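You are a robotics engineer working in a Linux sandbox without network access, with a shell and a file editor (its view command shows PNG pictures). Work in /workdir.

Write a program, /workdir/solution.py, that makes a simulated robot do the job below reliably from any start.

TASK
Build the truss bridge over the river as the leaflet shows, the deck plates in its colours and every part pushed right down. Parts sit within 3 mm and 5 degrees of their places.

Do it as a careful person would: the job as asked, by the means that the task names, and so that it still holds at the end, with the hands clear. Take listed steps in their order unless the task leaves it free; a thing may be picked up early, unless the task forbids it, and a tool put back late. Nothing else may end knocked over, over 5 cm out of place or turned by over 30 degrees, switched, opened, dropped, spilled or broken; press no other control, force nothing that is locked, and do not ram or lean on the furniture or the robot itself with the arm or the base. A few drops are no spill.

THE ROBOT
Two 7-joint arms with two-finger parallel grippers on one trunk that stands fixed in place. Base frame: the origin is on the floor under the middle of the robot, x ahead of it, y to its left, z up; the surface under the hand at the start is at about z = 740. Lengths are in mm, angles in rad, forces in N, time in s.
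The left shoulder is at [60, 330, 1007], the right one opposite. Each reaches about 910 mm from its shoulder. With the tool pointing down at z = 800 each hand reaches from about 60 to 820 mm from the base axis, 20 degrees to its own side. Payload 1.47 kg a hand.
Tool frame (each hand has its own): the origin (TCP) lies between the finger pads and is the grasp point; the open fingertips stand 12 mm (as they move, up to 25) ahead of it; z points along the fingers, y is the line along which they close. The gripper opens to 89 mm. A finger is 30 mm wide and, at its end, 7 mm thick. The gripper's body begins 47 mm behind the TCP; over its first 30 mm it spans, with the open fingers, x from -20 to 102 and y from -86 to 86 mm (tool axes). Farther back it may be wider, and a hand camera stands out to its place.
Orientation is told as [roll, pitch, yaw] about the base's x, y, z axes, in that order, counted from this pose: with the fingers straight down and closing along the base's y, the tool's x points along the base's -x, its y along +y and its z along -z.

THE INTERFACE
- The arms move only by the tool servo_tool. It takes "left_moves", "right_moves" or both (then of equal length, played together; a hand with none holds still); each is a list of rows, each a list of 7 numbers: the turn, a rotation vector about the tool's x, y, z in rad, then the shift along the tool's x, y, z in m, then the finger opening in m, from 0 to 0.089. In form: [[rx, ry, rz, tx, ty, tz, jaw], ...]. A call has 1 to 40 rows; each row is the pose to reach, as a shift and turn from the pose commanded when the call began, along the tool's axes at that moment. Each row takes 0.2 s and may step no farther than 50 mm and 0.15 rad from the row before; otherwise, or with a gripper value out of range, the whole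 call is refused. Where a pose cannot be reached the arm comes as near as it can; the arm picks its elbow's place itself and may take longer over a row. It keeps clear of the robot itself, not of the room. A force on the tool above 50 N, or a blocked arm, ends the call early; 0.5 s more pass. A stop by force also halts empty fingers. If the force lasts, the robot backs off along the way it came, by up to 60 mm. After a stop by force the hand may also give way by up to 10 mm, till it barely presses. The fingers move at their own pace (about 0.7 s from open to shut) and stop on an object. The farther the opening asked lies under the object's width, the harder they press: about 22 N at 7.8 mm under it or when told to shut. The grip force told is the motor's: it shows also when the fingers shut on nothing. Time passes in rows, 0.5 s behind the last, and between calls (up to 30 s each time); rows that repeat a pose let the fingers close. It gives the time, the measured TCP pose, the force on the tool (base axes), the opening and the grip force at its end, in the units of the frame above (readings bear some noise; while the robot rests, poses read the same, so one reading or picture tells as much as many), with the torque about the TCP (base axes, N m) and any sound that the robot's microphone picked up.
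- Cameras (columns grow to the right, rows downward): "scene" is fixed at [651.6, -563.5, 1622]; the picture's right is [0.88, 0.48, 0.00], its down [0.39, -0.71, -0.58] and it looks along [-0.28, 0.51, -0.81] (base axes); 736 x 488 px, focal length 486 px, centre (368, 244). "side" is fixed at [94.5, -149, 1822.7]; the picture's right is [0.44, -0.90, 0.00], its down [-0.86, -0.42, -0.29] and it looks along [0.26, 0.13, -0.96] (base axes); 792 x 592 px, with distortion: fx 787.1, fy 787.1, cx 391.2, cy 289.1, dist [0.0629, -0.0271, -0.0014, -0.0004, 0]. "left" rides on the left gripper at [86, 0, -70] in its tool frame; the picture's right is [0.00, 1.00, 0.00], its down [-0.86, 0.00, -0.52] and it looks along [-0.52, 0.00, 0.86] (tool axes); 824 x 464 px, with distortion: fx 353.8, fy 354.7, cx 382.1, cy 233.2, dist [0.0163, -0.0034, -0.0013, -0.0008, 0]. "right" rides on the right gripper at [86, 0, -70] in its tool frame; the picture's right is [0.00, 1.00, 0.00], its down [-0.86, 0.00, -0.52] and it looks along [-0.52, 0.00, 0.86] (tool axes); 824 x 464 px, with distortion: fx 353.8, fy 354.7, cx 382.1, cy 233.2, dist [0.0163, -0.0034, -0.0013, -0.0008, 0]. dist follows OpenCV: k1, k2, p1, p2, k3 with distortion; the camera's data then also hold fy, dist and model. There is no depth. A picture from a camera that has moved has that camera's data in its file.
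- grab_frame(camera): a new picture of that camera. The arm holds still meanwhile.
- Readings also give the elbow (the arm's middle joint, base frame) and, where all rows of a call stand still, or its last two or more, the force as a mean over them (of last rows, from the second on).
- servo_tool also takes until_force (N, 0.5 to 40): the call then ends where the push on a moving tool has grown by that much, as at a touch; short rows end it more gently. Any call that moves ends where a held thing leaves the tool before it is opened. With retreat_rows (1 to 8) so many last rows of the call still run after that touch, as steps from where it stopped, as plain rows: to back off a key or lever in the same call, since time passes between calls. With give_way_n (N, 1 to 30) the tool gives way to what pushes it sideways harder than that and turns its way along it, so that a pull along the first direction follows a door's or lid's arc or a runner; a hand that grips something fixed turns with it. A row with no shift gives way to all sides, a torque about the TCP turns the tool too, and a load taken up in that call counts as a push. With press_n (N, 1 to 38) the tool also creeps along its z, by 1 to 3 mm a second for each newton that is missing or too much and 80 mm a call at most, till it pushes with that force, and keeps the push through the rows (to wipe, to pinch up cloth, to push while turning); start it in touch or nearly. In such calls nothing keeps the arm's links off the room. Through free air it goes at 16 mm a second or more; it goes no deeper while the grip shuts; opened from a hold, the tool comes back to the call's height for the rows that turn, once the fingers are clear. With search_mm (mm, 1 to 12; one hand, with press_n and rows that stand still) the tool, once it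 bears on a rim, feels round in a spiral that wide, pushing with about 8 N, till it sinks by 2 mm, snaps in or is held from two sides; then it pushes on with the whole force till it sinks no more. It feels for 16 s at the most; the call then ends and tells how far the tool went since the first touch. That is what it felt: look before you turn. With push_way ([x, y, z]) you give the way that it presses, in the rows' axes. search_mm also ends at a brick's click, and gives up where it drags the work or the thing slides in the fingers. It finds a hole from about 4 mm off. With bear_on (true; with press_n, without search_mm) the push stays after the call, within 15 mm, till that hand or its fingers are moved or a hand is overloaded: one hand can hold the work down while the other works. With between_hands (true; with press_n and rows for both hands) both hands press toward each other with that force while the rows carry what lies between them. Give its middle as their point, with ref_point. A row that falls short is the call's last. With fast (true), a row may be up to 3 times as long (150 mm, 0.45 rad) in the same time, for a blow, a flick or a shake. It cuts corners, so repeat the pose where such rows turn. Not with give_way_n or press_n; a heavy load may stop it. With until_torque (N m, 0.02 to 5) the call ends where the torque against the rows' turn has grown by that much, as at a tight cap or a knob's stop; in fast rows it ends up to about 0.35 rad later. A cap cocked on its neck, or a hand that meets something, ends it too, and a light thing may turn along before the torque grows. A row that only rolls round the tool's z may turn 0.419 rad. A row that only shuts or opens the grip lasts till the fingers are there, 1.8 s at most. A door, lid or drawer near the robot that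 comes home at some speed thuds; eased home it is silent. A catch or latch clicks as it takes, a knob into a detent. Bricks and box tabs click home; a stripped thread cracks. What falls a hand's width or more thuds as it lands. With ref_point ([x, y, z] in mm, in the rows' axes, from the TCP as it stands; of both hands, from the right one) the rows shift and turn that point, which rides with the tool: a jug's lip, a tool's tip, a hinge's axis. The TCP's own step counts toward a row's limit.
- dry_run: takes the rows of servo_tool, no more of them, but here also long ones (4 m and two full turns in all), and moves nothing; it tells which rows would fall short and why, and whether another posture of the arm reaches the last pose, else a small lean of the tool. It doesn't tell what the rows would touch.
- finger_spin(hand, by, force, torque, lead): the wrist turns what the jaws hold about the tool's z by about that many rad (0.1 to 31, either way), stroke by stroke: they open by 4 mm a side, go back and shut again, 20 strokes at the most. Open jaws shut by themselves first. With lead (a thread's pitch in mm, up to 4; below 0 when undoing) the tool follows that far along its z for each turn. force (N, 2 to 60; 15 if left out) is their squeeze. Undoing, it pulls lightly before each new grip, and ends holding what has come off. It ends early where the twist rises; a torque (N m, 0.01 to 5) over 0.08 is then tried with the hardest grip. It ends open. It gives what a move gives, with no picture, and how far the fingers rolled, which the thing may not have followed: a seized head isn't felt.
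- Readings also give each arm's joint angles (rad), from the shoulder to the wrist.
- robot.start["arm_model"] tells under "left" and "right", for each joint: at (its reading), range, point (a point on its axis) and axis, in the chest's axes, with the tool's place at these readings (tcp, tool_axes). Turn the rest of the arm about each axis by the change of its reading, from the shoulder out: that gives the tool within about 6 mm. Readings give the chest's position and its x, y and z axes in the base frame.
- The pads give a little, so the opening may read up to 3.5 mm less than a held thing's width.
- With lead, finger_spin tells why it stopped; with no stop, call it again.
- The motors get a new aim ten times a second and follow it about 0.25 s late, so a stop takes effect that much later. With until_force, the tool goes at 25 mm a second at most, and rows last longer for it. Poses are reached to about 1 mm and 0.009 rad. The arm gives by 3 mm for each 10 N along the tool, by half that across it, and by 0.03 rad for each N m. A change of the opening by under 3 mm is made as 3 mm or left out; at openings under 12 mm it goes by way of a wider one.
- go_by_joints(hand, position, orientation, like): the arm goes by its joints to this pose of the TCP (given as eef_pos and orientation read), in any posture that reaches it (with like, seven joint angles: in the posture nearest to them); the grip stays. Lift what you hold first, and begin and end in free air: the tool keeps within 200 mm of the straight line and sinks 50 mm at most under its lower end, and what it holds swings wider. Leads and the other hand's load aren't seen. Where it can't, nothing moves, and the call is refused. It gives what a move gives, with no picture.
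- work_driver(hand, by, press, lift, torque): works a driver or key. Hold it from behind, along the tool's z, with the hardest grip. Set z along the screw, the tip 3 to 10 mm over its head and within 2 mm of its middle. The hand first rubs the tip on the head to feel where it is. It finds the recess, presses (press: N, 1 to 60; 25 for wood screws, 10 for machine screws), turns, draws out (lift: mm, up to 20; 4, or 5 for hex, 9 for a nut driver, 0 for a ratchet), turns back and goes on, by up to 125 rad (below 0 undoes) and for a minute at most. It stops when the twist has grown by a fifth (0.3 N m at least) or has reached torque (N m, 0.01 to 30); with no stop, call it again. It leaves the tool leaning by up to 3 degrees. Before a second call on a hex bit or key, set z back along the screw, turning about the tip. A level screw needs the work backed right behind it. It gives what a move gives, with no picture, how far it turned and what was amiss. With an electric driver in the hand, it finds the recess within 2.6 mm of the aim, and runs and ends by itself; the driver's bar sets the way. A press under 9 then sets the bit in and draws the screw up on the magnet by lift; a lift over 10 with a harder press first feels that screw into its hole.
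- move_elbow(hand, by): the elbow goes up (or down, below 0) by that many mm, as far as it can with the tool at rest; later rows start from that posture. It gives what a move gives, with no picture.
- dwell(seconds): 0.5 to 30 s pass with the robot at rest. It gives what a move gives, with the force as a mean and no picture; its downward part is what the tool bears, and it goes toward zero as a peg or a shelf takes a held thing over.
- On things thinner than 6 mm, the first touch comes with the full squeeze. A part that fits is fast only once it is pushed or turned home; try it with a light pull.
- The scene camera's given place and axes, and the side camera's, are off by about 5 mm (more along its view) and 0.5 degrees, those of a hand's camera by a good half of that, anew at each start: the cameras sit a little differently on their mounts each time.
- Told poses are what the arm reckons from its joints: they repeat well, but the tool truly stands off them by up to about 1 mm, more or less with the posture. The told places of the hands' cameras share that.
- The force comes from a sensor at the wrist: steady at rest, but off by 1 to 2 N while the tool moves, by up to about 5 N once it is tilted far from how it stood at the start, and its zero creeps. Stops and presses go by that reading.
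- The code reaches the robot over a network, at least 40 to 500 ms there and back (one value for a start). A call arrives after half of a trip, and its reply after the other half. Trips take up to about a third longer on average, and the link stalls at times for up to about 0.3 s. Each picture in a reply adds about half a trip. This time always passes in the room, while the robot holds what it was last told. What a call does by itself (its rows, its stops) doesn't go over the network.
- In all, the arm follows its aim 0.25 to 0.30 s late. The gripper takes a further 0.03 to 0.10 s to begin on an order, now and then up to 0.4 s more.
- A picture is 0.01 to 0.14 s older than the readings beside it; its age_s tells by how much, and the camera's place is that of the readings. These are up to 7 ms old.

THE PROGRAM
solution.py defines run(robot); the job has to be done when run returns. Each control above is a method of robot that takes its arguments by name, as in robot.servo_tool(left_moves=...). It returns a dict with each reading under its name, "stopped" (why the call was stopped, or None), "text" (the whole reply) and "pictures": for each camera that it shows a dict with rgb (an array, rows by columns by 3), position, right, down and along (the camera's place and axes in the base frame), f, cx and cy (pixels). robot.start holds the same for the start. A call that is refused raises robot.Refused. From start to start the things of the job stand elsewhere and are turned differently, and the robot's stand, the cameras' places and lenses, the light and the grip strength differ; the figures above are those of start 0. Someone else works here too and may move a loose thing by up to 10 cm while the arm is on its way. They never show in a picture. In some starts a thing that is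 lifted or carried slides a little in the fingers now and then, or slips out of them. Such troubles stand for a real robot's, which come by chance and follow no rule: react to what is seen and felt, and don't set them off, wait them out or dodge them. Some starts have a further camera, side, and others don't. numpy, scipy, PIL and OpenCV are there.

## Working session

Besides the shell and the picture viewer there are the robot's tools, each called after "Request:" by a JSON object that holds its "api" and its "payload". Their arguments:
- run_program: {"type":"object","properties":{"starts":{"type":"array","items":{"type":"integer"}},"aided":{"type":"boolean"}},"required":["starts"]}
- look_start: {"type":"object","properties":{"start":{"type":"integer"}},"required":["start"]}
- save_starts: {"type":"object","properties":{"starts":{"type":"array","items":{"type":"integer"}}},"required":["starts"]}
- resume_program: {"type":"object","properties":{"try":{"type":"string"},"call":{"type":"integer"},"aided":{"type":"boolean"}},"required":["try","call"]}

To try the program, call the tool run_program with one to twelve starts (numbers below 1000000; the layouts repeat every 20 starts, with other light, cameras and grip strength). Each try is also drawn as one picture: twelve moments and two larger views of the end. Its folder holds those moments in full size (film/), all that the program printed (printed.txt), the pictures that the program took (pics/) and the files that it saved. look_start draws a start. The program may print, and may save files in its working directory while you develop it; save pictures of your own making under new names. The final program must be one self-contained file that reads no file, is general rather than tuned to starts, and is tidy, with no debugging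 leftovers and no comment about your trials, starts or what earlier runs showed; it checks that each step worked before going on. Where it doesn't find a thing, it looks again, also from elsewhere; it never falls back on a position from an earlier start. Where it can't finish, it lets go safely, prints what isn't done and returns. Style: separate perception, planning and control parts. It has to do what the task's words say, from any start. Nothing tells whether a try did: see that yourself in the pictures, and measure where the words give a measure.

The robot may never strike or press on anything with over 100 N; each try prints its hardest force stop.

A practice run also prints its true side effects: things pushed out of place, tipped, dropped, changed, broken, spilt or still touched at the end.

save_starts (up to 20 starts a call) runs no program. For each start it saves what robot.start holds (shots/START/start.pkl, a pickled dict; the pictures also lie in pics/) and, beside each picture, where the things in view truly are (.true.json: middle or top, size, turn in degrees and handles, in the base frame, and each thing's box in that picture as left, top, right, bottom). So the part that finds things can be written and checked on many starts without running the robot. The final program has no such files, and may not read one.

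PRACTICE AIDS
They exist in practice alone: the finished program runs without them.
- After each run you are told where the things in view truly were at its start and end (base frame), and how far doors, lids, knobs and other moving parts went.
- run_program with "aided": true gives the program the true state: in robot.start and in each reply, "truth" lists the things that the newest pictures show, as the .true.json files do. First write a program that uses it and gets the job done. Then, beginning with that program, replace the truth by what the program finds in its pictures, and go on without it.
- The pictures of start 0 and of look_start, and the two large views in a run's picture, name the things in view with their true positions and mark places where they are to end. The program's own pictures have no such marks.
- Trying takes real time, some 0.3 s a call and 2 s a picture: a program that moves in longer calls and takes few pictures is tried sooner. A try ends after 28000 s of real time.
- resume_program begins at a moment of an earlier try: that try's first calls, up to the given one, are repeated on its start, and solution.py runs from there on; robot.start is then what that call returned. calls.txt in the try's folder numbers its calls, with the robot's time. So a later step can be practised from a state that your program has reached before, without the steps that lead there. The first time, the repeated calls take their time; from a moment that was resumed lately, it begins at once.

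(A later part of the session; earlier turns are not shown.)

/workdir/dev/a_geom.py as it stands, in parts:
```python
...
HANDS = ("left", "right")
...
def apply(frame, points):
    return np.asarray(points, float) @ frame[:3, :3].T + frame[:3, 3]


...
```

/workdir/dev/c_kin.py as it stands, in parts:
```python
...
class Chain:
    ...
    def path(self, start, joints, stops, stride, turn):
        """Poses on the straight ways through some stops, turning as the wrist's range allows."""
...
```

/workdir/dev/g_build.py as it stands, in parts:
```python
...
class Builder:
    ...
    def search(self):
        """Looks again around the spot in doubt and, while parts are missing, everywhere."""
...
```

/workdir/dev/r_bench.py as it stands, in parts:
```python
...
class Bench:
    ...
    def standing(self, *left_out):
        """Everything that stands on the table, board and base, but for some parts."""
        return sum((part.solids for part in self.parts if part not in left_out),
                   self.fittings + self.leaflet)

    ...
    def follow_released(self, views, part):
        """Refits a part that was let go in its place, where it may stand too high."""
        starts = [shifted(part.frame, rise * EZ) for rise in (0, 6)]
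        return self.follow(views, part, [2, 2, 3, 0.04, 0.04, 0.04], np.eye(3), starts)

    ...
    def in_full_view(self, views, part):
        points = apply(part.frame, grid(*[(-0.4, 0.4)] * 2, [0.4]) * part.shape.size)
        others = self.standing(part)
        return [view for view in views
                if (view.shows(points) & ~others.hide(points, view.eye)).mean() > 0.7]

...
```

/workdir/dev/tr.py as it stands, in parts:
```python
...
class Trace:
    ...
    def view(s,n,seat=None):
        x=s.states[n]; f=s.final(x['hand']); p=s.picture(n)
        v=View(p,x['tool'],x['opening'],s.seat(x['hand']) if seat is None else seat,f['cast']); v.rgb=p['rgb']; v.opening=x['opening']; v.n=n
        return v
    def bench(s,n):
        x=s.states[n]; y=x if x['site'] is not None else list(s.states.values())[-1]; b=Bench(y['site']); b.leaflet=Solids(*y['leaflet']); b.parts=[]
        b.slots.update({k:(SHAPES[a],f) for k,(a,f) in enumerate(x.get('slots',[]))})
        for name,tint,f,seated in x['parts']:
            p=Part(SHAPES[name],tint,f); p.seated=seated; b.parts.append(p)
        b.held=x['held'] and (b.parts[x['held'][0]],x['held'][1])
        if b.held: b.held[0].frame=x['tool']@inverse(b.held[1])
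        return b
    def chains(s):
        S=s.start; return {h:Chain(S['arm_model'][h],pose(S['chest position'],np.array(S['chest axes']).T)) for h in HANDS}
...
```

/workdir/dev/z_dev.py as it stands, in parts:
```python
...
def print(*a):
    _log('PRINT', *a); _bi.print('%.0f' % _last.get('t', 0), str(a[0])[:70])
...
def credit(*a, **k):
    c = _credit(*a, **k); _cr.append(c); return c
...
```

```bash
cd /workdir && grep -n "Move\|Drag\|DROP\|PRINT\|picked\|STOP" runs/021_start339/out.txt | cut -c1-210 | sed -n 1,40p | tail -24; echo; grep -n "Move\|Drag\|DROP\|PRINT\|picked\|STOP" runs/021_start335/out.txt | cut -c1-210 | tail -42 | head -38
```

```text
59: 233.7 #99 Move left wood pier at [410.9 529.9 783.8] tilt 89.8 | err [ 0.9 -1.1 -0.2] truetilt 90 pick [415.4 530.1 821.2] [-0.86, -0.03, -0.5] jaw 50 None
63: 251.2 #107   picked 32.1 27.7 to [450.6 570.2 769.2]
67: 267.8 #116 Move left wood pier at [451.3 571.2 769.2] tilt 0.0 | err [-0.7 -0.8  0.2] truetilt 0 pick [451.3 571.2 794.8] [-0.0, -0.0, -1.0] jaw 50 the pier at (-105, 0) on the base
70: 286.5 #124   picked 32.1 27.5 to [470.1 215.2 784.8]
71: 286.5 #124 DROP pier 15 of 24
72: 291.0 #125    STOP INJECTED: the held thing left the tool; the commanded pose is now the measured one
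73: 291.0 #125 PRINT The part slipped out of the fingers.
95: 308.9 #133 Move left wood pier at [495.2 381.6 767.2] tilt 90.0 | err [0.2 0.6 0.2] truetilt 90 pick [494.6 393.3 783.3] [0.29, 0.82, -0.5] jaw 67 None
98: 337.8 #140   picked 49.1 27.5 to [410.6 530.3 784.2]
102: 353.2 #149 Move left wood pier at [410.6 529.9 784.1] tilt 90.0 | err [ 0.6 -1.1  0.1] truetilt 90 pick [415.2 529.9 821.5] [-0.87, -0.01, -0.5] jaw 50 None
105: 368.8 #156   picked 32.1 28.1 to [450.6 570.2 769.2]
109: 383.9 #165 Move left wood pier at [452.2 571.4 769.1] tilt 0.0 | err [-0.8 -0.6  0.1] truetilt 0 pick [452.2 571.4 794.8] [-0.0, -0.0, -1.0] jaw 50 the pier at (-105, 0) on the base
112: 396.5 #172   picked 32.1 27.6 to [470.1 215.2 784.8]
116: 408.5 #177    STOP stopped in row 3 (left hand): it sank and bears again, or is held from two sides; the commanded pose is now the measured one
126: 418.2 #185 Move left wood girder at [368.6 110.9 760.2] tilt 0.0 | err [-0.4  0.9  0.2] truetilt 0 pick [368.6 110.9 776.1] [0.0, 0.0, -1.0] jaw 55 the girder at (0, 0) on the base
129: 433.4 #192   picked 46.1 27.5 to [470.2 110.1 809.2]
130: 433.4 #192 DROP girder 14 of 26
131: 437.8 #193    STOP INJECTED: the held thing left the tool; the commanded pose is now the measured one
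132: 437.8 #193 PRINT The part slipped out of the fingers.
329: 634.1 #241 PRINT No part can be brought to the girder at (0, 0) on the base.
493: 818.5 #279 PRINT No part can be brought to the girder at (0, 0) on the base.
657:1010.2 #317 PRINT No part can be brought to the girder at (0, 0) on the base.
658:1010.2 #317 PRINT No part can be brought to the girder at (0, 0) on the base.
659:1034.4 #319 PRINT Not done: the girder at (0, 0) on the base, the blue plate at (-22, 0) on the base, the blue plate at (22, 0) on the base, the yellow plate at (-66, 0) on the base, the yellow plate at (66

76: 242.3 #115 PRINT The part slipped out of the fingers.
116: 261.3 #124 Move left wood girder at [297.3  53.5 771.9] tilt 10.6 | err [ 0.3 -0.5  0.9] truetilt 11 pick [294.3  53.5 787.6] [0.18, 0.0, -0.98] jaw 64 the girder at (0, 0) on the base
120: 309.3 #133   picked 46.1 27.7 to [370.1  59.6 810.1]
132: 331.3 #146 Move left blue plate at [357.2 360.5 755.9] tilt 0.0 | err [-0.8  0.5 -0.1] truetilt 0 pick [357.2 360.5 775.3] [0.0, -0.0, -1.0] jaw 68 the blue plate at (-22, 0) on the base
136: 347.6 #155   picked 49.9 27.8 to [369.8  82.5 820.9]
148: 369.2 #169 Move right blue plate at [ 380.3 -314.5  755.9] tilt 0.0 | err [ 0.3 -0.5 -0.1] truetilt 0 pick [ 380.3 -314.5  775.3] [-0.0, 0.0, -1.0] jaw 68 the blue plate at (22, 0) on the base
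153: 389.8 #180   picked 49.9 27.6 to [370.4  38.1 820.6]
164: 406.6 #192 Move left yellow plate at [282.7 407.8 755.9] tilt 0.0 | err [-0.3  0.8 -0.1] truetilt 0 pick [282.7 407.8 775.3] [-0.0, 0.0, -1.0] jaw 68 the yellow plate at (-66, 0) on the base
168: 421.7 #201   picked 49.9 27.1 to [369.8 126.1 820.3]
179: 442.8 #214 Move right yellow plate at [ 272.3 -394.3  744.9] tilt 0.0 | err [ 0.3 -1.3 -0.1] truetilt 0 pick [ 272.3 -394.3  764.3] [0.0, -0.0, -1.0] jaw 68 the yellow plate at (66, 0) on the base
184: 458.9 #222 PRINT The fingers met something on their way to the plate.
198: 471.7 #230 Move right yellow plate at [ 271.7 -393.3  744.9] tilt 0.0 | err [-0.3 -0.3 -0.1] truetilt 0 pick [ 278.9 -406.1  764.3] [0.0, -0.0, -1.0] jaw 68 the yellow plate at (66, 0) on the base
203: 483.6 #236 PRINT The fingers met something on their way to the plate.
205: 486.5 #238    STOP stopped in row 7 (right hand): the arm was blocked (arm near the robot's body); the commanded pose is now the measured one
221: 508.5 #249 Move right yellow plate at [ 271.4 -393.5  744.9] tilt 0.0 | err [-0.6 -0.5 -0.1] truetilt 0 pick [ 271.2 -393.2  767.4] [-0.13, 0.23, -0.97] jaw 68 the yellow plate at (66, 0) on the base
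225: 526.3 #258   picked 49.9 27.3 to [370.8  -5.4 820.8]
237: 548.7 #272 Move right red plate at [ 321.9 -165.   755.9] tilt 0.0 | err [-1.1  0.  -0.1] truetilt 0 pick [ 321.9 -165.   775.3] [-0.0, -0.0, -1.0] jaw 68 the red plate at (110, 0) on the base
241: 559.7 #280   picked 49.9 27.6 to [370.7 -49.7 820.1]
246: 575.6 #286    STOP stopped in row 3 (right hand): it sank and bears again, or is held from two sides; the commanded pose is now the measured one
256: 583.5 #294 Move left red plate at [473.7 425.4 752.2] tilt 0.5 | err [ 3.7  6.4 -3.8] truetilt 0 pick [473.9 425.5 774.9] [-0.01, -0.0, -1.0] jaw 68 the red plate at (-110, 0) on the base
261: 601.3 #304   picked 49.9 28.4 to [369.5 169.8 820. ]
272: 618.4 #316 Move left wood truss at [474.   60.7 797.9] tilt 0.0 | err [ 1.   0.7 -0.1] truetilt 0 pick [474.   60.7 844.4] [0.0, 0.0, -1.0] jaw 24 the truss at (0, -31) on the base
275: 633.4 #324   picked 5.5 27.2 to [338.2  59.  842.5]
289: 666.2 #337 Move left wood truss at [524.2  60.9 797.9] tilt 0.0 | err [ 1.2  0.9 -0.1] truetilt 0 pick [524.2  60.9 844.4] [0.0, 0.0, -1.0] jaw 24 the truss at (0, 31) on the base
293: 678.5 #345   picked 6.0 27.0 to [400.9  59.6 842.4]
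305: 694.0 #357 Move left wood tie at [291.2 275.2 758.9] tilt 0.0 | err [-0.8  0.2 -0.1] truetilt 0 pick [291.2 275.2 777.3] [0.0, 0.0, -1.0] jaw 30 the tie at (-75, 0) on the base
307: 705.8 #363 PRINT The fingers did not close on the tie.
315: 723.4 #372 Move left wood tie at [367.1 263.8 758.9] tilt 0.0 | err [ 0.1  0.8 -0.1] truetilt 0 pick [367.1 263.8 780.2] [-0.0, 0.0, -1.0] jaw 21 the tie at (-75, 0) on the base
319: 741.5 #380   picked 12.0 27.4 to [369.9 134.7 882.1]
343: 804.5 #401 Move right wood tie at [ 231.3 -244.1  756.8] tilt 15.5 | err [ 0.3 -0.1 -0.2] truetilt 16 pick [ 217.5 -234.4  776.2] [0.54, -0.39, -0.74] jaw 30 the tie at (75, 0) on the base
347: 821.4 #410   picked 12.0 27.5 to [371.  -16.2 882.1]
349: 822.4 #411 DROP tie 5 of 24
350: 825.0 #412    STOP INJECTED: the held thing left the tool; the commanded pose is now the measured one
352: 825.0 #412 PRINT The part slipped out of the fingers.
353: 830.2 #415    STOP stopped in row 6 (right hand): the arm was blocked (arm near the robot's body); the commanded pose is now the measured one
389:1070.2 #466 Move left wood tie at [527.  344.8 758.9] tilt 0.0 | err [-0.   0.8 -0.1] truetilt 0 pick [527.  344.8 777.2] [0.0, 0.0, -1.0] jaw 30 the tie at (75, 0) on the base
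392:1113.0 #475   picked 12.0 28.1 to [371.  -16.2 882.1]
406:1149.3 #488 PRINT No part can be brought to the tie at (0, 0) on the base.
```

```bash
cd /workdir && grep -n -B7 -A4 "STOP.*50 N\|STOP.*force on the tool\|STOP.*above" runs/021_start329/out.txt | cut -c1-220 | head -40; grep -n "Move\|Drag\|DROP\|PRINT\|picked\|STOP\|candid" runs/021_start334/out.txt | cut -c1-210 | awk '$2+0>860' | head -16
```

```text
190- 490.9 #234   seats True [[-0.4, -0.3, 0.3], [-0.4, -0.2, 0.3]]
191- 497.4 #239   follow True 0.85 yellow plate at [370.2 127.  820.7] tilt 0.2 | err [0.2 0.  0.7] truetilt 0
192- 497.4 #239   seats True [[-0.2, -0.3, 0.6], [-0.2, -0.2, 0.5]]
193- 497.4 #239    seated yellow plate at [370.3 126.9 820.5] tilt 0.0 | err [ 0.3 -0.1  0.5] truetilt 0
194- 497.4 #239 Move right yellow plate at [ 405.7 -364.2  745. ] tilt 0.0 | err [-0.3 -0.2  0. ] truetilt 0 pick [ 405.7 -364.2  764.5] [0.0, -0.0, -1.0] jaw 68 the yellow plate at (66, 0) on the base
195- 499.4 #240    elbow [-0.2, -0.77, 0.79, 2.64, 0.59, 1.16, 1.75] [0.32, -0.57, 0.34, 2.66, 0.23, 1.01, 2.06]
196- 511.4 #244   confirm True 0.71 yellow plate at [ 405.7 -364.2  745. ] tilt 0.0 | err [-0.3 -0.2  0. ] truetilt 0
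197: 517.0 #247    STOP stopped in row 1 (right hand): the force on the tool passed its limit at 50 N (the readings are from after the stop); the commanded pose is now the me
198- 518.8 #248 PRINT The fingers did not close on the plate.
199- 536.6 #256   confirm False 0.01 yellow plate at [ 405.7 -364.2  745. ] tilt 0.0 | err [63.7 55.8  0. ] truetilt 0
200- 536.6 #256   confirm True 0.75 red plate at [ 400.3 -237.5  756. ] tilt 0.0 | err [ 0.3 -0.5  0. ] truetilt 0
201- 536.6 #256   confirm True 0.74 wood tie at [ 285.1 -195.7  759. ] tilt 0.0 | err [0.1 0.3 0. ] truetilt 0
360: 872.9 #420   picked 11.9 27.8 to [341.3 210.4 759.1]
364: 887.6 #429 Move left wood tie at [341.  210.2 759.1] tilt 0.0 | err [-0.   0.2  0.1] truetilt 0 pick [341.  210.2 777.5] [0.0, -0.0, -1.0] jaw 30 the tie at (0, 0) on the base
367: 897.6 #436   picked 11.9 28.2 to [370.4 -40.  882.1]
369: 898.8 #437 DROP tie 12 of 17
370: 902.8 #438    STOP INJECTED: the held thing left the tool; the commanded pose is now the measured one
371: 902.8 #438 PRINT The part slipped out of the fingers.
373: 921.1 #447   candidates tie wood False 4s [('0.39', [470.0, -145.0, 795.0]), ('0.31', [234.0, 168.0, 758.0]), ('0.27', [235.0, 147.0, 748.0]), ('0.25', [369.0, -40.0, 882.0]), ('0.24', [235.0, 185.0, 750.0
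374: 921.1 #447   candidates tie wood True 27s [('0.31', [451.0, 30.0, 881.0]), ('0.30', [484.0, 44.0, 791.0]), ('0.30', [450.0, 31.0, 881.0]), ('0.29', [485.0, 43.0, 792.0]), ('0.28', [482.0, 43.0, 793.0]), ('
375: 966.0 #454   candidates tie wood False 4s [('0.29', [469.0, -144.0, 796.0]), ('0.23', [371.0, -39.0, 882.0]), ('0.22', [469.0, -145.0, 789.0]), ('0.11', [466.0, 56.0, 793.0]), ('0.08', [370.0, -40.0, 882.0
376: 966.0 #454   candidates tie wood True 25s [('0.27', [570.0, -101.0, 807.0]), ('0.23', [371.0, -39.0, 882.0]), ('0.20', [574.0, -61.0, 748.0]), ('0.20', [574.0, -49.0, 748.0]), ('0.20', [574.0, -80.0, 748.0
```

```bash
cd /workdir && sed -n '179,186p;198,207p;221,225p' runs/021_start335/out.txt | cut -c1-230; cat v/j1.py; python - <<'E'
import sys; sys.path.insert(0,'/workdir/dev')
from tr import *
T=Trace('021_start335'); ch=T.chains()['right']
for n in list(range(215,224))+list(range(231,239)):
    nm,k,r=T.calls[n-1]
    if nm!='grab_frame' and not isinstance(r,str) and 'right_eef_pos' in r: print(n,nm,r['right_eef_pos'],r['right_orientation'],r['right_joint angles'],r['right_elbow'],r['right_wrist_force'],(r['stopped'] or '')[:60])
print(ch.limits.T)
E
```

```text
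 442.8 #214 Move right yellow plate at [ 272.3 -394.3  744.9] tilt 0.0 | err [ 0.3 -1.3 -0.1] truetilt 0 pick [ 272.3 -394.3  764.3] [0.0, -0.0, -1.0] jaw 68 the yellow plate at (66, 0) on the base
 444.6 #215    elbow [-0.18, -0.73, 0.8, 2.61, 0.55, 1.15, 1.8] [0.33, -0.53, 0.35, 2.63, 0.2, 1.02, 2.1]
 452.5 #218    elbow [-2.13, 1.12, 2.34, 2.46, -0.7, 1.63, -1.03] [-3.01, 0.69, 2.88, 2.52, -0.18, 1.3, -1.6]
 454.8 #220   confirm True 0.83 yellow plate at [ 271.9 -393.7  744.9] tilt 0.0 | err [-0.1 -0.7 -0.1] truetilt 0
 458.9 #222    TXT right hand out of reach, approached as far as the arm can: row 7 (row 7: the arm would meet the robot's body; short by 3.0 mm and 0.0 rad)
 458.9 #222 PRINT The fingers met something on their way to the plate.
 462.9 #225    elbow [-2.52, 1.31, 2.61, 2.9, -0.52, 1.52, -1.56] [-3.03, 1.14, 3.0, 2.93, -0.14, 1.35, -1.98]
 467.2 #228    TXT right hand out of reach, approached as far as the arm can: row 1
 471.7 #230 Move right yellow plate at [ 271.7 -393.3  744.9] tilt 0.0 | err [-0.3 -0.3 -0.1] truetilt 0 pick [ 278.9 -406.1  764.3] [0.0, -0.0, -1.0] jaw 68 the yellow plate at (66, 0) on the base
 474.0 #231    TXT right hand out of reach, approached as far as the arm can: row 1
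 474.0 #231    elbow [-2.75, 1.23, 2.4, 2.78, -0.7, 1.5, 2.02] [-2.99, 1.06, 2.55, 2.81, -0.53, 1.35, 1.83]
 481.3 #234   confirm True 0.84 yellow plate at [ 271.8 -393.5  744.9] tilt 0.0 | err [-0.2 -0.5 -0.1] truetilt 0
 483.6 #236    TXT right hand out of reach, approached as far as the arm can: row 3 (row 3: the arm would meet the robot's body; short by 6.0 mm and 0.0 rad)
 483.6 #236 PRINT The fingers met something on their way to the plate.
 484.5 #237    TXT right hand out of reach, approached as far as the arm can: row 1
 486.5 #238    STOP stopped in row 7 (right hand): the arm was blocked (arm near the robot's body); the commanded pose is now the measured one
 486.5 #238    TXT right hand out of reach, approached as far as the arm can: row 7 (row 7: the arm would meet the robot's body; short by 18.0 mm and 0.0 rad)
 488.1 #239    elbow [-2.18, 1.67, 2.24, 2.89, -0.95, 1.81, -1.3] [-2.98, 1.07, 2.79, 2.99, -0.34, 1.2, -1.96]
 508.5 #249 Move right yellow plate at [ 271.4 -393.5  744.9] tilt 0.0 | err [-0.6 -0.5 -0.1] truetilt 0 pick [ 271.2 -393.2  767.4] [-0.13, 0.23, -0.97] jaw 68 the yellow plate at (66, 0) on the base
 511.4 #250    elbow [-1.29, -1.08, 0.62, 2.8, 0.55, 1.36, 0.77] [-0.84, -0.91, 0.26, 2.83, 0.22, 1.21, 1.1]
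 518.9 #253   confirm True 0.82 yellow plate at [ 271.1 -393.4  744.9] tilt 0.0 | err [-0.9 -0.4 -0.1] truetilt 0
 524.4 #257   follow True 0.75 yellow plate at [ 271.8 -394.6  744. ] tilt 0.6 | err [-0.2 -0.6 -1. ] truetilt 0
 526.3 #258   picked 49.9 27.3 to [370.8  -5.4 820.8]
import sys; sys.path.insert(0,'dev')
from tr import *
T=Trace(sys.argv[1]); hand=sys.argv[2]; ch=T.chains()[hand]
print(ch.limits.T)
for n in range(int(sys.argv[3]),int(sys.argv[4])+1):
    name,kw,r=T.calls[n-1]
    if name=='grab_frame' or isinstance(r,str): continue
    if name=='servo_tool' and hand+'_moves' not in kw: continue
    ro,pi,ya=r[hand+'_orientation']; tool=pose(r[hand+'_eef_pos'],tool_axes(ya,pi,ro)); up=ch.posture(tool)
    print(n,name[:5],len(kw.get(hand+'_moves',[])) or kw.get('by',''),np.round(tool[:3,3]),'yaw %.2f'%yaw_and_lean(tool[:3,:3])[0],'z',tool[:3,2].round(2),'J',np.array(r[hand+'_joint angles']).round(2),'U',None if up is None else up.round(2),'elb',np.round(r[hand+'_elbow']))
215 move_elbow [340.6, -389.9, 999.5] [0.0, -0.004, -1.569] [-2.133, 1.121, 2.344, 2.461, -0.703, 1.63, -1.031] [-39.8, -560.0, 1168.0] [-0.4, -0.5, 0.2] 
216 servo_tool [340.7, -389.8, 999.6] [0.0, -0.004, -1.569] [-2.133, 1.121, 2.344, 2.461, -0.703, 1.63, -1.031] [-40.1, -560.0, 1167.0] [-0.7, -0.3, 0.6] 
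217 servo_tool [340.7, -389.9, 999.6] [0.0, -0.004, -1.569] [-2.133, 1.121, 2.344, 2.461, -0.703, 1.63, -1.031] [-40.0, -559.9, 1167.9] [-0.4, -0.4, 0.5] 
218 move_elbow [340.5, -389.6, 999.7] [-0.002, -0.004, -1.569] [-3.014, 0.691, 2.878, 2.52, -0.178, 1.3, -1.602] [-85.0, -362.2, 1264.9] [-0.6, -0.4, 0.2] 
219 servo_tool [272.8, -394.4, 843.7] [0.0, -0.002, -1.045] [-2.697, 1.03, 2.271, 2.986, -0.812, 1.133, -1.782] [-134.1, -467.1, 1187.2] [-0.7, -0.6, 0.1] 
221 servo_tool [272.1, -393.8, 814.0] [-0.002, -0.002, -1.054] [-2.951, 0.742, 2.484, 3.058, -0.611, 0.812, -1.965] [-97.9, -392.9, 1251.2] [-0.5, 0.0, 0.1] 
222 servo_tool [272.6, -394.2, 781.8] [-0.002, -0.002, -1.054] [-3.054, 0.511, 2.58, 3.091, -0.522, 0.557, -2.047] [-42.1, -366.8, 1284.0] [-0.5, 0.0, 0.5] 
223 servo_tool [244.2, -341.6, 929.5] [-0.002, -0.003, -1.077] [-2.517, 1.306, 2.608, 2.897, -0.518, 1.518, -1.564] [-143.9, -510.0, 1127.9] [-0.5, -0.4, 0.3] 
231 move_elbow [255.1, -449.8, 930.3] [0.0, 0.005, 1.278] [-2.988, 1.063, 2.548, 2.806, -0.531, 1.349, 1.831] [-168.1, -395.1, 1186.9] [-0.3, -0.2, 0.3] 
232 servo_tool [273.3, -416.3, 865.1] [0.002, 0.0, -2.007] [-2.328, 1.618, 2.061, 2.862, -1.11, 1.745, -0.571] [-108.1, -575.1, 1017.8] [-0.7, -0.9, 0.5] 
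233 servo_tool [278.7, -405.3, 844.3] [0.002, -0.002, -1.059] [-2.244, 1.752, 1.962, 2.883, -1.239, 1.843, -1.433] [-84.1, -587.9, 973.9] [-0.4, -0.2, 0.3] 
235 servo_tool [278.2, -405.5, 814.4] [-0.002, -0.002, -1.052] [-2.313, 1.695, 1.829, 2.923, -1.346, 1.747, -1.475] [-99.8, -579.9, 984.2] [-0.5, -0.1, 0.3] 
236 servo_tool [279.0, -406.0, 805.8] [0.0, -0.003, -1.052] [-2.327, 1.691, 1.787, 2.93, -1.388, 1.733, -1.482] [-103.1, -578.0, 983.0] [-0.7, -0.4, -0.1] 
237 move_elbow [279.1, -405.9, 805.9] [0.002, -0.003, -1.053] [-2.325, 1.691, 1.787, 2.93, -1.388, 1.733, -1.482] [-103.1, -578.0, 983.0] [-0.6, -0.3, -0.2] 
238 servo_tool [258.0, -368.2, 893.1] [0.005, -0.01, -1.081] [-2.18, 1.667, 2.239, 2.894, -0.948, 1.813, -1.304] [-74.8, -594.9, 1012.1] [-0.5, 0.3, 0.5] stopped in row 7 (right hand): the arm was blocked (arm near
[[-3.05 -2.02 -3.05 -0.05 -3.05 -1.66 -3.05]
 [ 3.05  2.06  3.05  3.16  3.05  3.11  3.05]]
```

```bash
cd /workdir && cat > v/k2.py <<'E'
import sys; sys.path.insert(0,'/workdir/dev')
from tr import *
for run in sorted(sum((glob.glob(f'runs/{p}_start*') for p in sys.argv[1:]),[])):
    T=Trace(run[5:]); out=[]
    for h in HANDS:
        on=None; bad=0
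        for n,(nm,k,r) in enumerate(T.calls,1):
            if isinstance(r,str) or h+'_joint angles' not in r: continue
            J=r[h+'_joint angles']; f=abs(J[2])>1.9 and abs(J[0])>1.2
            if f and on is None: on=n; how=(nm[:5],np.round(prev,1).tolist(),np.round(J[:3],1).tolist(),np.round(r[h+'_eef_pos']).astype(int).tolist()); bad=0
            if on and (h+' hand out of reach' in r.get('text','')): bad+=1
            if not f and on: out.append(f'{h[0]} {on}-{n} bad{bad} {how}'); on=None
            prev=J[:3]
        if on: out.append(f'{h[0]} {on}-end bad{bad} {how}')
    for o in out: print(run[5:],o)
E
python v/k2.py 021 017 013 012; grep -c "out of reach" runs/021*/out.txt | tr '\n' ' '
```

```text
012_start111 l 245-end bad0 ('move_', [-1.7, -0.8, 1.7], [-2.2, -0.2, 2.2], [490, 311, 806])
012_start113 l 141-186 bad0 ('servo', [-2.2, -0.1, 1.9], [-2.4, -0.2, 2.0], [473, 481, 842])
012_start113 l 189-230 bad0 ('servo', [-2.2, 0.3, 1.8], [-2.4, 0.4, 2.0], [358, 421, 804])
012_start113 l 234-364 bad0 ('move_', [-2.5, 1.0, 1.9], [-3.0, 0.5, 2.4], [289, 437, 802])
012_start113 l 368-end bad0 ('move_', [-1.9, 0.9, 1.9], [-2.5, 0.4, 2.6], [321, 278, 805])
012_start116 r 299-end bad0 ('move_', [-0.9, -1.5, 1.8], [-1.8, -0.5, 2.7], [359, -167, 799])
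012_start118 r 142-147 bad0 ('servo', [-1.3, -0.5, 1.9], [-1.3, -0.5, 1.9], [421, -6, 853])
012_start129 l 57-65 bad0 ('servo', [-0.4, -0.6, -0.0], [-1.6, -1.2, 1.9], [568, 338, 811])
012_start129 l 72-75 bad1 ('servo', [-2.7, 0.8, 1.9], [-3.0, 1.0, 2.0], [205, 465, 864])
013_start205 l 86-88 bad0 ('servo', [-1.7, -0.6, 1.9], [-1.8, -0.7, 2.0], [351, 474, 772])
013_start205 r 177-244 bad0 ('servo', [-1.7, -0.5, 1.9], [-1.9, -0.6, 2.1], [508, -240, 776])
013_start205 r 247-251 bad0 ('servo', [-1.2, -0.2, 2.0], [-1.2, -0.3, 2.0], [372, -8, 839])
013_start205 r 255-265 bad0 ('move_', [-1.1, 0.4, 2.1], [-1.4, 0.2, 2.3], [303, -8, 925])
013_start205 r 266-269 bad0 ('servo', [-1.2, -0.0, 1.9], [-1.2, -0.1, 1.9], [373, -52, 840])
013_start205 r 270-425 bad1 ('servo', [-1.2, -0.1, 1.9], [-1.2, 0.3, 2.0], [373, -52, 916])
013_start205 r 428-end bad0 ('servo', [-2.0, 0.7, 1.9], [-2.1, 0.8, 2.0], [266, -356, 802])
013_start213 r 166-192 bad0 ('servo', [-0.8, -0.2, 1.8], [-1.5, 1.7, 2.4], [337, -358, 995])
013_start213 r 196-197 bad1 ('move_', [-2.4, 0.9, 1.9], [-2.4, 0.8, 1.9], [306, -342, 803])
013_start213 r 208-373 bad0 ('move_', [-0.8, 0.6, 1.9], [-1.4, 0.2, 2.3], [301, -6, 926])
013_start218 l 482-489 bad0 ('servo', [-0.4, -0.8, 0.3], [-1.7, -1.0, 1.9], [441, 470, 798])
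013_start218 l 491-524 bad0 ('move_', [-1.7, -1.0, 1.9], [-2.5, -0.4, 2.7], [510, 403, 846])
013_start218 l 543-end bad0 ('move_', [-1.1, -1.0, 1.4], [-1.3, -0.2, 1.9], [419, -12, 984])
017_start305 r 147-181 bad0 ('servo', [-0.7, 0.2, 1.7], [-1.9, 1.3, 2.3], [345, -391, 999])
017_start305 r 183-189 bad0 ('servo', [-1.2, -0.2, 2.0], [-1.2, -0.2, 2.0], [372, -7, 859])
017_start305 r 193-194 bad0 ('move_', [-1.2, 0.4, 2.2], [-1.5, 0.2, 2.4], [300, -9, 929])
017_start305 r 202-327 bad0 ('servo', [-1.4, 0.2, 1.8], [-1.9, 0.4, 2.6], [283, -103, 860])
017_start307 l 115-147 bad0 ('move_', [-0.7, 1.0, 1.9], [-1.4, 0.3, 2.3], [291, 14, 930])
017_start307 r 47-52 bad0 ('servo', [2.3, -0.5, -1.8], [2.5, -0.7, -2.1], [459, -168, 786])
017_start309 l 65-73 bad0 ('servo', [-0.4, -0.6, -0.0], [-1.6, -1.2, 1.9], [569, 339, 812])
017_start309 l 80-83 bad1 ('servo', [-2.7, 0.7, 1.8], [-3.0, 0.8, 2.0], [207, 472, 860])
017_start309 l 129-132 bad0 ('servo', [1.6, -0.3, -1.6], [1.9, -0.4, -2.0], [457, 347, 775])
017_start309 l 133-134 bad0 ('move_', [1.7, -0.3, -1.8], [1.9, -0.2, -1.9], [458, 347, 805])
017_start309 l 143-175 bad1 ('servo', [2.2, 1.3, -1.7], [2.2, 1.2, -1.9], [370, 83, 914])
017_start309 l 179-180 bad0 ('move_', [2.0, 0.6, -1.8], [2.4, 0.2, -2.4], [380, 319, 805])
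017_start309 l 188-255 bad2 ('servo', [2.3, 0.6, -1.7], [2.5, 0.7, -2.0], [370, 121, 916])
017_start311 l 449-452 bad1 ('servo', [-0.9, 0.1, 0.6], [-2.9, 0.1, 3.1], [455, 286, 823])
017_start311 l 465-470 bad0 ('servo', [-1.6, 0.2, 1.9], [-2.2, 0.4, 2.2], [505, 298, 939])
017_start311 l 496-514 bad2 ('move_', [2.4, -1.1, -1.8], [3.0, -0.6, -2.8], [489, 284, 808])
017_start315 r 100-119 bad4 ('servo', [-0.6, -0.5, 0.3], [-1.3, -0.9, 2.1], [433, -207, 872])
017_start315 r 121-end bad4 ('move_', [-1.1, -0.7, 2.0], [-1.7, -0.4, 2.7], [383, -256, 899])
017_start316 r 262-397 bad2 ('move_', [-1.0, -0.9, 2.0], [-1.6, -0.5, 2.8], [412, 27, 813])
017_start316 r 474-478 bad0 ('servo', [1.1, 0.3, -0.8], [2.2, 0.3, -1.9], [410, -214, 851])
017_start316 r 501-end bad0 ('servo', [1.0, 1.2, -1.5], [1.6, 0.3, -2.1], [341, -415, 998])
017_start319 l 171-177 bad2 ('servo', [-1.6, -0.7, 1.8], [-1.6, -0.7, 1.9], [369, 111, 827])
017_start319 l 190-196 bad1 ('move_', [-1.2, -0.8, 1.5], [-1.6, -0.2, 2.2], [299, 111, 867])
017_start319 l 209-210 bad2 ('move_', [-1.6, -0.9, 1.8], [-2.1, -0.5, 2.5], [368, 110, 806])
017_start319 l 223-229 bad1 ('move_', [-1.2, -0.8, 1.5], [-1.6, -0.2, 2.3], [298, 110, 867])
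017_start319 l 242-243 bad2 ('move_', [-1.6, -0.9, 1.8], [-2.1, -0.5, 2.5], [368, 108, 807])
017_start319 l 256-262 bad1 ('move_', [-1.2, -0.8, 1.5], [-1.8, -0.2, 2.5], [299, 106, 868])
017_start319 l 275-276 bad2 ('move_', [-1.6, -0.9, 1.8], [-2.0, -0.5, 2.5], [370, 108, 806])
017_start319 l 289-295 bad1 ('move_', [-1.2, -0.8, 1.5], [-1.8, -0.2, 2.5], [299, 108, 866])
017_start319 l 308-309 bad2 ('move_', [-1.6, -0.9, 1.8], [-2.1, -0.5, 2.6], [369, 106, 806])
017_start319 l 322-328 bad1 ('move_', [-1.2, -0.8, 1.5], [-2.1, -0.2, 2.8], [300, 104, 867])
017_start319 l 341-342 bad2 ('move_', [-1.6, -0.9, 1.8], [-2.1, -0.5, 2.6], [370, 105, 806])
017_start319 l 355-361 bad1 ('move_', [-1.2, -0.8, 1.5], [-1.8, -0.2, 2.5], [299, 104, 867])
017_start319 l 374-375 bad2 ('move_', [-1.6, -0.9, 1.8], [-2.1, -0.5, 2.6], [369, 104, 807])
017_start319 l 388-394 bad1 ('move_', [-1.2, -0.8, 1.5], [-2.0, -0.2, 2.7], [299, 104, 866])
017_start319 l 407-408 bad2 ('move_', [-1.6, -0.9, 1.8], [-2.1, -0.5, 2.6], [369, 104, 807])
017_start319 l 421-427 bad1 ('move_', [-1.2, -0.8, 1.5], [-1.8, -0.2, 2.4], [298, 103, 867])
017_start319 l 440-441 bad2 ('move_', [-1.6, -0.9, 1.8], [-2.1, -0.5, 2.6], [368, 104, 806])
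017_start319 l 454-458 bad1 ('move_', [-1.2, -0.8, 1.5], [-1.4, -0.3, 2.0], [298, 103, 867])
017_start319 l 473-474 bad2 ('move_', [-1.6, -0.9, 1.8], [-2.1, -0.5, 2.6], [369, 104, 807])
017_start319 l 487-493 bad1 ('move_', [-1.2, -0.8, 1.5], [-1.9, -0.2, 2.6], [297, 103, 867])
017_start319 l 506-507 bad2 ('move_', [-1.6, -0.9, 1.8], [-2.3, -0.4, 2.9], [368, 122, 808])
017_start319 l 520-521 bad0 ('move_', [-1.2, -0.8, 1.5], [-1.4, -0.3, 2.0], [298, 118, 867])
017_start319 l 523-524 bad0 ('move_', [-1.3, -0.3, 1.9], [-1.4, -0.3, 1.9], [311, 92, 930])
017_start319 l 539-540 bad2 ('move_', [-1.6, -0.9, 1.8], [-2.1, -0.5, 2.6], [368, 102, 807])
017_start319 l 553-559 bad1 ('move_', [-1.2, -0.8, 1.5], [-2.1, -0.2, 2.8], [298, 100, 866])
017_start319 l 572-573 bad2 ('move_', [-1.6, -0.9, 1.8], [-2.0, -0.5, 2.4], [369, 120, 807])
017_start319 l 586-590 bad0 ('move_', [-1.2, -0.8, 1.5], [-1.5, -0.2, 2.1], [297, 118, 867])
017_start319 l 605-606 bad2 ('move_', [-1.6, -0.9, 1.8], [-2.1, -0.5, 2.6], [369, 101, 806])
017_start319 l 619-623 bad1 ('move_', [-1.2, -0.8, 1.5], [-1.5, -0.3, 2.1], [297, 97, 866])
017_start319 l 638-639 bad2 ('move_', [-1.6, -0.9, 1.8], [-2.1, -0.5, 2.6], [367, 100, 806])
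017_start319 l 652-658 bad2 ('move_', [-1.2, -0.8, 1.5], [-1.5, -0.3, 2.1], [298, 96, 866])
017_start319 l 671-672 bad2 ('move_', [-1.6, -0.9, 1.8], [-2.1, -0.5, 2.7], [368, 98, 807])
017_start319 l 685-689 bad1 ('move_', [-1.2, -0.8, 1.5], [-1.4, -0.3, 2.0], [298, 96, 866])
017_start319 l 704-705 bad2 ('move_', [-1.6, -0.9, 1.8], [-2.0, -0.5, 2.5], [369, 117, 807])
017_start319 l 718-724 bad1 ('move_', [-1.2, -0.8, 1.5], [-1.6, -0.2, 2.2], [297, 112, 866])
017_start319 l 737-738 bad2 ('move_', [-1.6, -0.9, 1.8], [-2.0, -0.5, 2.5], [368, 116, 807])
021_start325 l 400-429 bad3 ('servo', [-1.2, 0.1, 1.6], [-1.5, 1.4, 2.1], [338, 287, 921])
021_start325 l 438-445 bad0 ('servo', [0.5, -1.2, -1.9], [2.1, -0.5, -1.9], [378, 285, 812])
021_start325 l 447-end bad0 ('move_', [2.2, -0.5, -1.9], [2.6, -0.3, -2.3], [416, 215, 892])
021_start326 r 63-171 bad2 ('servo', [-0.4, -0.6, 0.3], [-1.4, -0.7, 2.1], [377, -225, 823])
021_start326 r 173-186 bad0 ('move_', [-0.9, 1.0, 2.2], [-1.7, 0.5, 2.8], [211, -48, 929])
021_start326 r 197-286 bad0 ('servo', [-1.1, 0.4, 1.9], [-1.3, 0.5, 2.2], [298, -62, 916])
021_start326 r 291-end bad0 ('servo', [-2.8, 1.0, 1.9], [-2.0, 0.2, 2.7], [370, -106, 870])
021_start328 l 457-484 bad0 ('move_', [1.4, -1.1, -1.7], [1.9, -0.2, -2.1], [420, 211, 863])
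021_start329 l 82-95 bad0 ('servo', [-0.4, -0.6, -0.0], [-1.6, -1.2, 1.9], [569, 338, 812])
021_start329 l 99-109 bad2 ('servo', [-2.5, -0.2, 1.5], [-2.6, -0.7, 2.1], [411, 480, 883])
021_start335 r 65-67 bad0 ('move_', [1.5, -0.6, -1.6], [1.8, -0.2, -2.2], [456, -383, 832])
021_start335 r 70-76 bad1 ('servo', [1.5, -0.4, -1.7], [1.8, -0.5, -2.0], [476, -384, 811])
021_start335 r 93-94 bad0 ('move_', [-1.1, -0.9, 1.6], [-1.5, -0.1, 2.1], [484, -258, 862])
021_start335 r 107-235 bad3 ('servo', [-0.9, 0.2, 2.1], [-2.0, 1.2, 2.3], [340, -390, 1000])
021_start335 r 238-241 bad1 ('servo', [-2.3, 1.7, 1.8], [-2.2, 1.7, 2.2], [258, -368, 893])
021_start335 r 274-277 bad0 ('servo', [-0.8, -0.2, 1.8], [-1.5, 0.8, 2.0], [323, -164, 855])
021_start335 r 281-282 bad0 ('move_', [-1.4, 0.6, 1.8], [-1.8, 0.3, 2.3], [323, -165, 805])
021_start335 r 295-418 bad0 ('move_', [-1.1, 0.7, 2.1], [-1.8, 0.3, 2.6], [300, -54, 923])
021_start336 r 391-396 bad2 ('move_', [-1.4, -1.0, 1.6], [-1.7, -0.5, 2.4], [498, -210, 811])
021_start336 r 410-413 bad0 ('servo', [1.8, -0.6, -1.7], [2.1, -0.8, -2.0], [459, -229, 780])
021_start336 r 414-420 bad2 ('move_', [2.0, -0.6, -1.8], [2.8, -0.3, -2.8], [460, -229, 811])
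021_start336 r 427-431 bad0 ('servo', [2.2, 0.5, -1.8], [2.6, 0.5, -2.6], [439, -285, 897])
runs/021_start322/out.txt:0 runs/021_start324/out.txt:0 runs/021_start325/out.txt:4 runs/021_start326/out.txt:3 runs/021_start327/out.txt:0 runs/021_start328/out.txt:0 runs/021_start329/out.txt:2 runs/021_start331/out.txt:1 runs/021_start334/out.txt:0 runs/021_start335/out.txt:7 runs/021_start336/out.txt:5 runs/021_start339/out.txt:0 
```

```bash
cd /workdir && cat > v/k3.py <<'E'
import sys; sys.path.insert(0,'/workdir/dev')
from tr import *
for run in sorted(sum((glob.glob(f'runs/{p}_start*') for p in sys.argv[1:]),[])):
    T=Trace(run[5:]); J={}; t=0
    for n,(nm,k,r) in enumerate(T.calls,1):
        if nm=='go_by_joints' and n>50:
            h=k['hand']; print(run[5:],n,h[0],np.round(J[h],1).tolist(),'->',r[:80] if isinstance(r,str) else (np.round(r[h+'_joint angles'],1).tolist(),round(r['t']-t,1),r['stopped']))
        if not isinstance(r,str):
            t=r.get('t',t)
            for h in HANDS:
                if h+'_joint angles' in r: J[h]=r[h+'_joint angles']
E
python v/k3.py 021 | cut -c1-200; grep -h "out of reach" runs/021*/out.txt | cut -c1-190
```

```text
021_start325 429 l [-2.7, 0.7, 2.3, 2.4, 0.4, 1.0, -1.5] -> ([-0.1, -0.4, 0.0, 2.1, 0.0, 1.4, 0.0], 5.1, None)
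021_start326 89 r [-2.5, 0.5, 3.1, 3.1, 0.8, 0.1, 0.2] -> it found no way there; nothing moved
021_start327 51 r [0.4, -0.8, -0.1, 2.8, 0.0, 0.4, -0.1] -> ([0.4, -0.3, -0.0, 2.1, -0.0, 1.4, 0.0], 1.9, None)
021_start329 110 l [-2.4, -0.4, 1.5, 1.8, 0.8, 2.0, -2.5] -> ([-0.3, -0.3, 0.0, 2.1, 0.0, 1.4, -0.0], 4.2, None)
021_start331 249 l [-0.0, -0.6, 0.0, 2.4, 0.0, 1.1, 0.0] -> ([-0.0, -0.4, 0.0, 2.1, -0.0, 1.4, -0.0], 1.5, None)
021_start335 67 r [1.7, 0.7, -2.5, 2.4, -1.9, -1.1, 1.7] -> ([-0.1, -0.4, -0.0, 2.1, -0.0, 1.4, 0.0], 6.5, None)
021_start335 241 r [-2.4, 0.5, 2.5, 2.1, -0.3, 1.4, -1.9] -> ([-0.1, -0.4, 0.0, 2.1, -0.0, 1.4, 0.0], 3.7, None)
021_start335 418 r [-1.7, 0.6, 2.4, 2.2, -0.7, 1.4, -1.4] -> ([0.4, -0.3, 0.0, 2.1, 0.0, 1.4, -0.0], 4.6, None)
021_start336 383 r [0.0, -0.8, 0.5, 2.7, -0.3, 0.6, 0.9] -> ([0.3, -0.3, 0.0, 2.1, 0.0, 1.4, 0.0], 2.1, None)
021_start336 396 r [-1.3, 0.5, 2.3, 2.3, 1.9, -1.2, -2.7] -> ([0.3, -0.3, 0.0, 2.1, 0.0, 1.4, -0.0], 5.1, None)
021_start336 406 r [0.8, -1.1, -0.7, 2.8, -0.6, 0.6, 0.0] -> ([0.2, -0.3, 0.0, 2.1, 0.0, 1.4, -0.0], 1.8, None)
021_start336 417 r [3.0, 0.9, -2.6, 2.8, 0.5, 0.5, -2.9] -> it found no way there; nothing moved
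021_start336 431 r [2.0, 0.9, -2.5, 2.5, -2.0, -1.0, -1.0] -> ([0.1, -0.4, -0.0, 2.1, 0.0, 1.4, -0.0], 5.4, None)
 862.7 #424    TXT left hand out of reach, approached as far as the arm can: row 2 (row 2: joint 1, 7 at its end (1 is at the shoulder); short by 10.0 mm and 0.0 rad)
 867.2 #426    TXT left hand out of reach, approached as far as the arm can: row 11 (row 11: the arm would meet the robot's body; short by 9.0 mm and 0.14 rad)
 868.3 #427    TXT left hand out of reach, approached as far as the arm can: row 1
 888.6 #437    TXT left hand out of reach, approached as far as the arm can: row 1
 226.0 #87    TXT right hand out of reach, approached as far as the arm can: row 13 (row 13: the arm would meet the robot's body; short by 4.0 mm and 0.052 rad)
 227.3 #88    TXT right hand out of reach, approached as far as the arm can: row 1 (row 1: the arm would meet the robot's body; short by 5.0 mm and 0.0 rad)
 693.8 #290    TXT right hand out of reach, approached as far as the arm can: row 1
 249.9 #107    TXT left hand out of reach, approached as far as the arm can: row 18 (row 18: joint 1, 7 at its end (1 is at the shoulder); short by 4.0 mm and 0.07 rad)
 251.1 #108    TXT left hand out of reach, approached as far as the arm can: row 1
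 615.3 #247    TXT left hand out of reach, approached as far as the arm can: row 5 (row 5: the arm is stretched; short by 16.0 mm and 0.0 rad)
 166.2 #75    TXT right hand out of reach, approached as far as the arm can: row 1
 458.9 #222    TXT right hand out of reach, approached as far as the arm can: row 7 (row 7: the arm would meet the robot's body; short by 3.0 mm and 0.0 rad)
 467.2 #228    TXT right hand out of reach, approached as far as the arm can: row 1
 474.0 #231    TXT right hand out of reach, approached as far as the arm can: row 1
 483.6 #236    TXT right hand out of reach, approached as far as the arm can: row 3 (row 3: the arm would meet the robot's body; short by 6.0 mm and 0.0 rad)
 484.5 #237    TXT right hand out of reach, approached as far as the arm can: row 1
 486.5 #238    TXT right hand out of reach, approached as far as the arm can: row 7 (row 7: the arm would meet the robot's body; short by 18.0 mm and 0.0 rad)
 784.1 #381    TXT right hand out of reach, approached as far as the arm can: row 1
 802.6 #391    TXT right hand out of reach, approached as far as the arm can: row 1
 809.2 #394    TXT right hand out of reach, approached as far as the arm can: row 1
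 859.2 #414    TXT right hand out of reach, approached as far as the arm can: row 1
 864.2 #415    TXT right hand out of reach, approached as far as the arm can: row 21 (row 21: joint 1, 7 at its end (1 is at the shoulder); short by 5.0 mm and 0.175 rad)
```

```bash
cd /workdir && export OMP_NUM_THREADS=1 OPENBLAS_NUM_THREADS=1 && cat > v/k4.py <<'E'
import sys,re; sys.path.insert(0,'/workdir/dev')
from tr import *
rows=[]
for run in sorted(sum((glob.glob(f'runs/{p}_start*') for p in sys.argv[1:]),[])):
    T=Trace(run[5:]); txt=open(run+'/out.txt').read().split('\n')
    for i,l in enumerate(txt[1:],1):
        if '   seated' in l and 'seats True' in txt[i-1]:
            n=int(re.search(r'#(\d+)',l)[1]); N=[m for m in (n-2,n) if m in T.states and not T.states[m]['held']]
            nxt=[m for m in T.states if m>n]
            if not N: continue
            b=T.bench(N[-1]); V=[T.view(m) for m in N]; name=l.split()[4]
            for p in b.parts:
                if p.seated and p.shape.name==name:
                    seeing=b.in_full_view(V,p); f0=p.frame
                    if not seeing: continue
                    c0=credit(seeing,p.shape,p.tint,f0,b.standing(p))
                    ok=b.follow_released(seeing,p); f=p.frame; p.frame=f0
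                    c1=credit(seeing,p.shape,p.tint,f,b.standing(p))
                    pts=np.array([[0,-14,-5],[0,14,-5]]) if name=='plate' else np.array([[-31,0,0],[31,0,0]]) if name!='truss' else np.array([[-105,0,-37.5],[105,0,-37.5]])
                    d=apply(f,pts)-apply(f0,pts)
                    rows.append((run[5:],n,name,len(seeing),np.linalg.norm((f0[:3,3]-V[0].tool[:3,3])[:2]),ok,c0,c1,np.abs(d).max(),d[:,2].max(),np.degrees(np.arccos(min(1,f[2,2])))))
for name in ('pier','plate','truss','tie'):
    R=[r for r in rows if r[2]==name]
    if R: A=np.array([r[5:] for r in R],float); print(name,len(R),'notfollowed',(A[:,0]==0).sum(),'c0 pct',np.percentile(A[:,1],[0,2,10,50]),'rise pct',np.percentile(A[:,4],[50,90,98,100]))
for r in rows:
    if r[8]>4.5 or r[9]>3.5 or r[10]>4 or not r[5]: print(r[:4],'d %.0f'%r[4],r[5],np.round(r[6:],2))
E
(timeout 570 python v/k4.py 021 > v/k1a.txt 2>&1 & timeout 570 python v/k4.py 017 > v/k1b.txt 2>&1; wait); cat v/k1a.txt v/k1b.txt
```

```text
pier 7 notfollowed 0 c0 pct [0.17 0.19 0.24 0.42] rise pct [-0.11  0.41  0.56  0.6 ]
plate 118 notfollowed 0 c0 pct [0.14 0.23 0.33 0.55] rise pct [0.6  1.61 2.94 7.  ]
tie 26 notfollowed 0 c0 pct [0.14 0.19 0.25 0.39] rise pct [0.16 1.21 2.26 2.71]
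('021_start331', 279, 'plate', 2) d 45 True [0.14 0.57 7.   7.   1.71]
pier 9 notfollowed 0 c0 pct [0.07 0.09 0.14 0.39] rise pct [-0.85 -0.02  0.58  0.72]
plate 80 notfollowed 2 c0 pct [0.09 0.14 0.24 0.47] rise pct [0.42 2.16 2.89 2.98]
tie 20 notfollowed 0 c0 pct [0.07 0.1  0.19 0.38] rise pct [-0.06  0.91  1.2   1.2 ]
('017_start308', 335, 'plate', 1) d 178 False [0.16 0.16 0.   0.   0.02]
('017_start316', 189, 'plate', 1) d 133 False [0.24 0.24 0.   0.   0.01]
```

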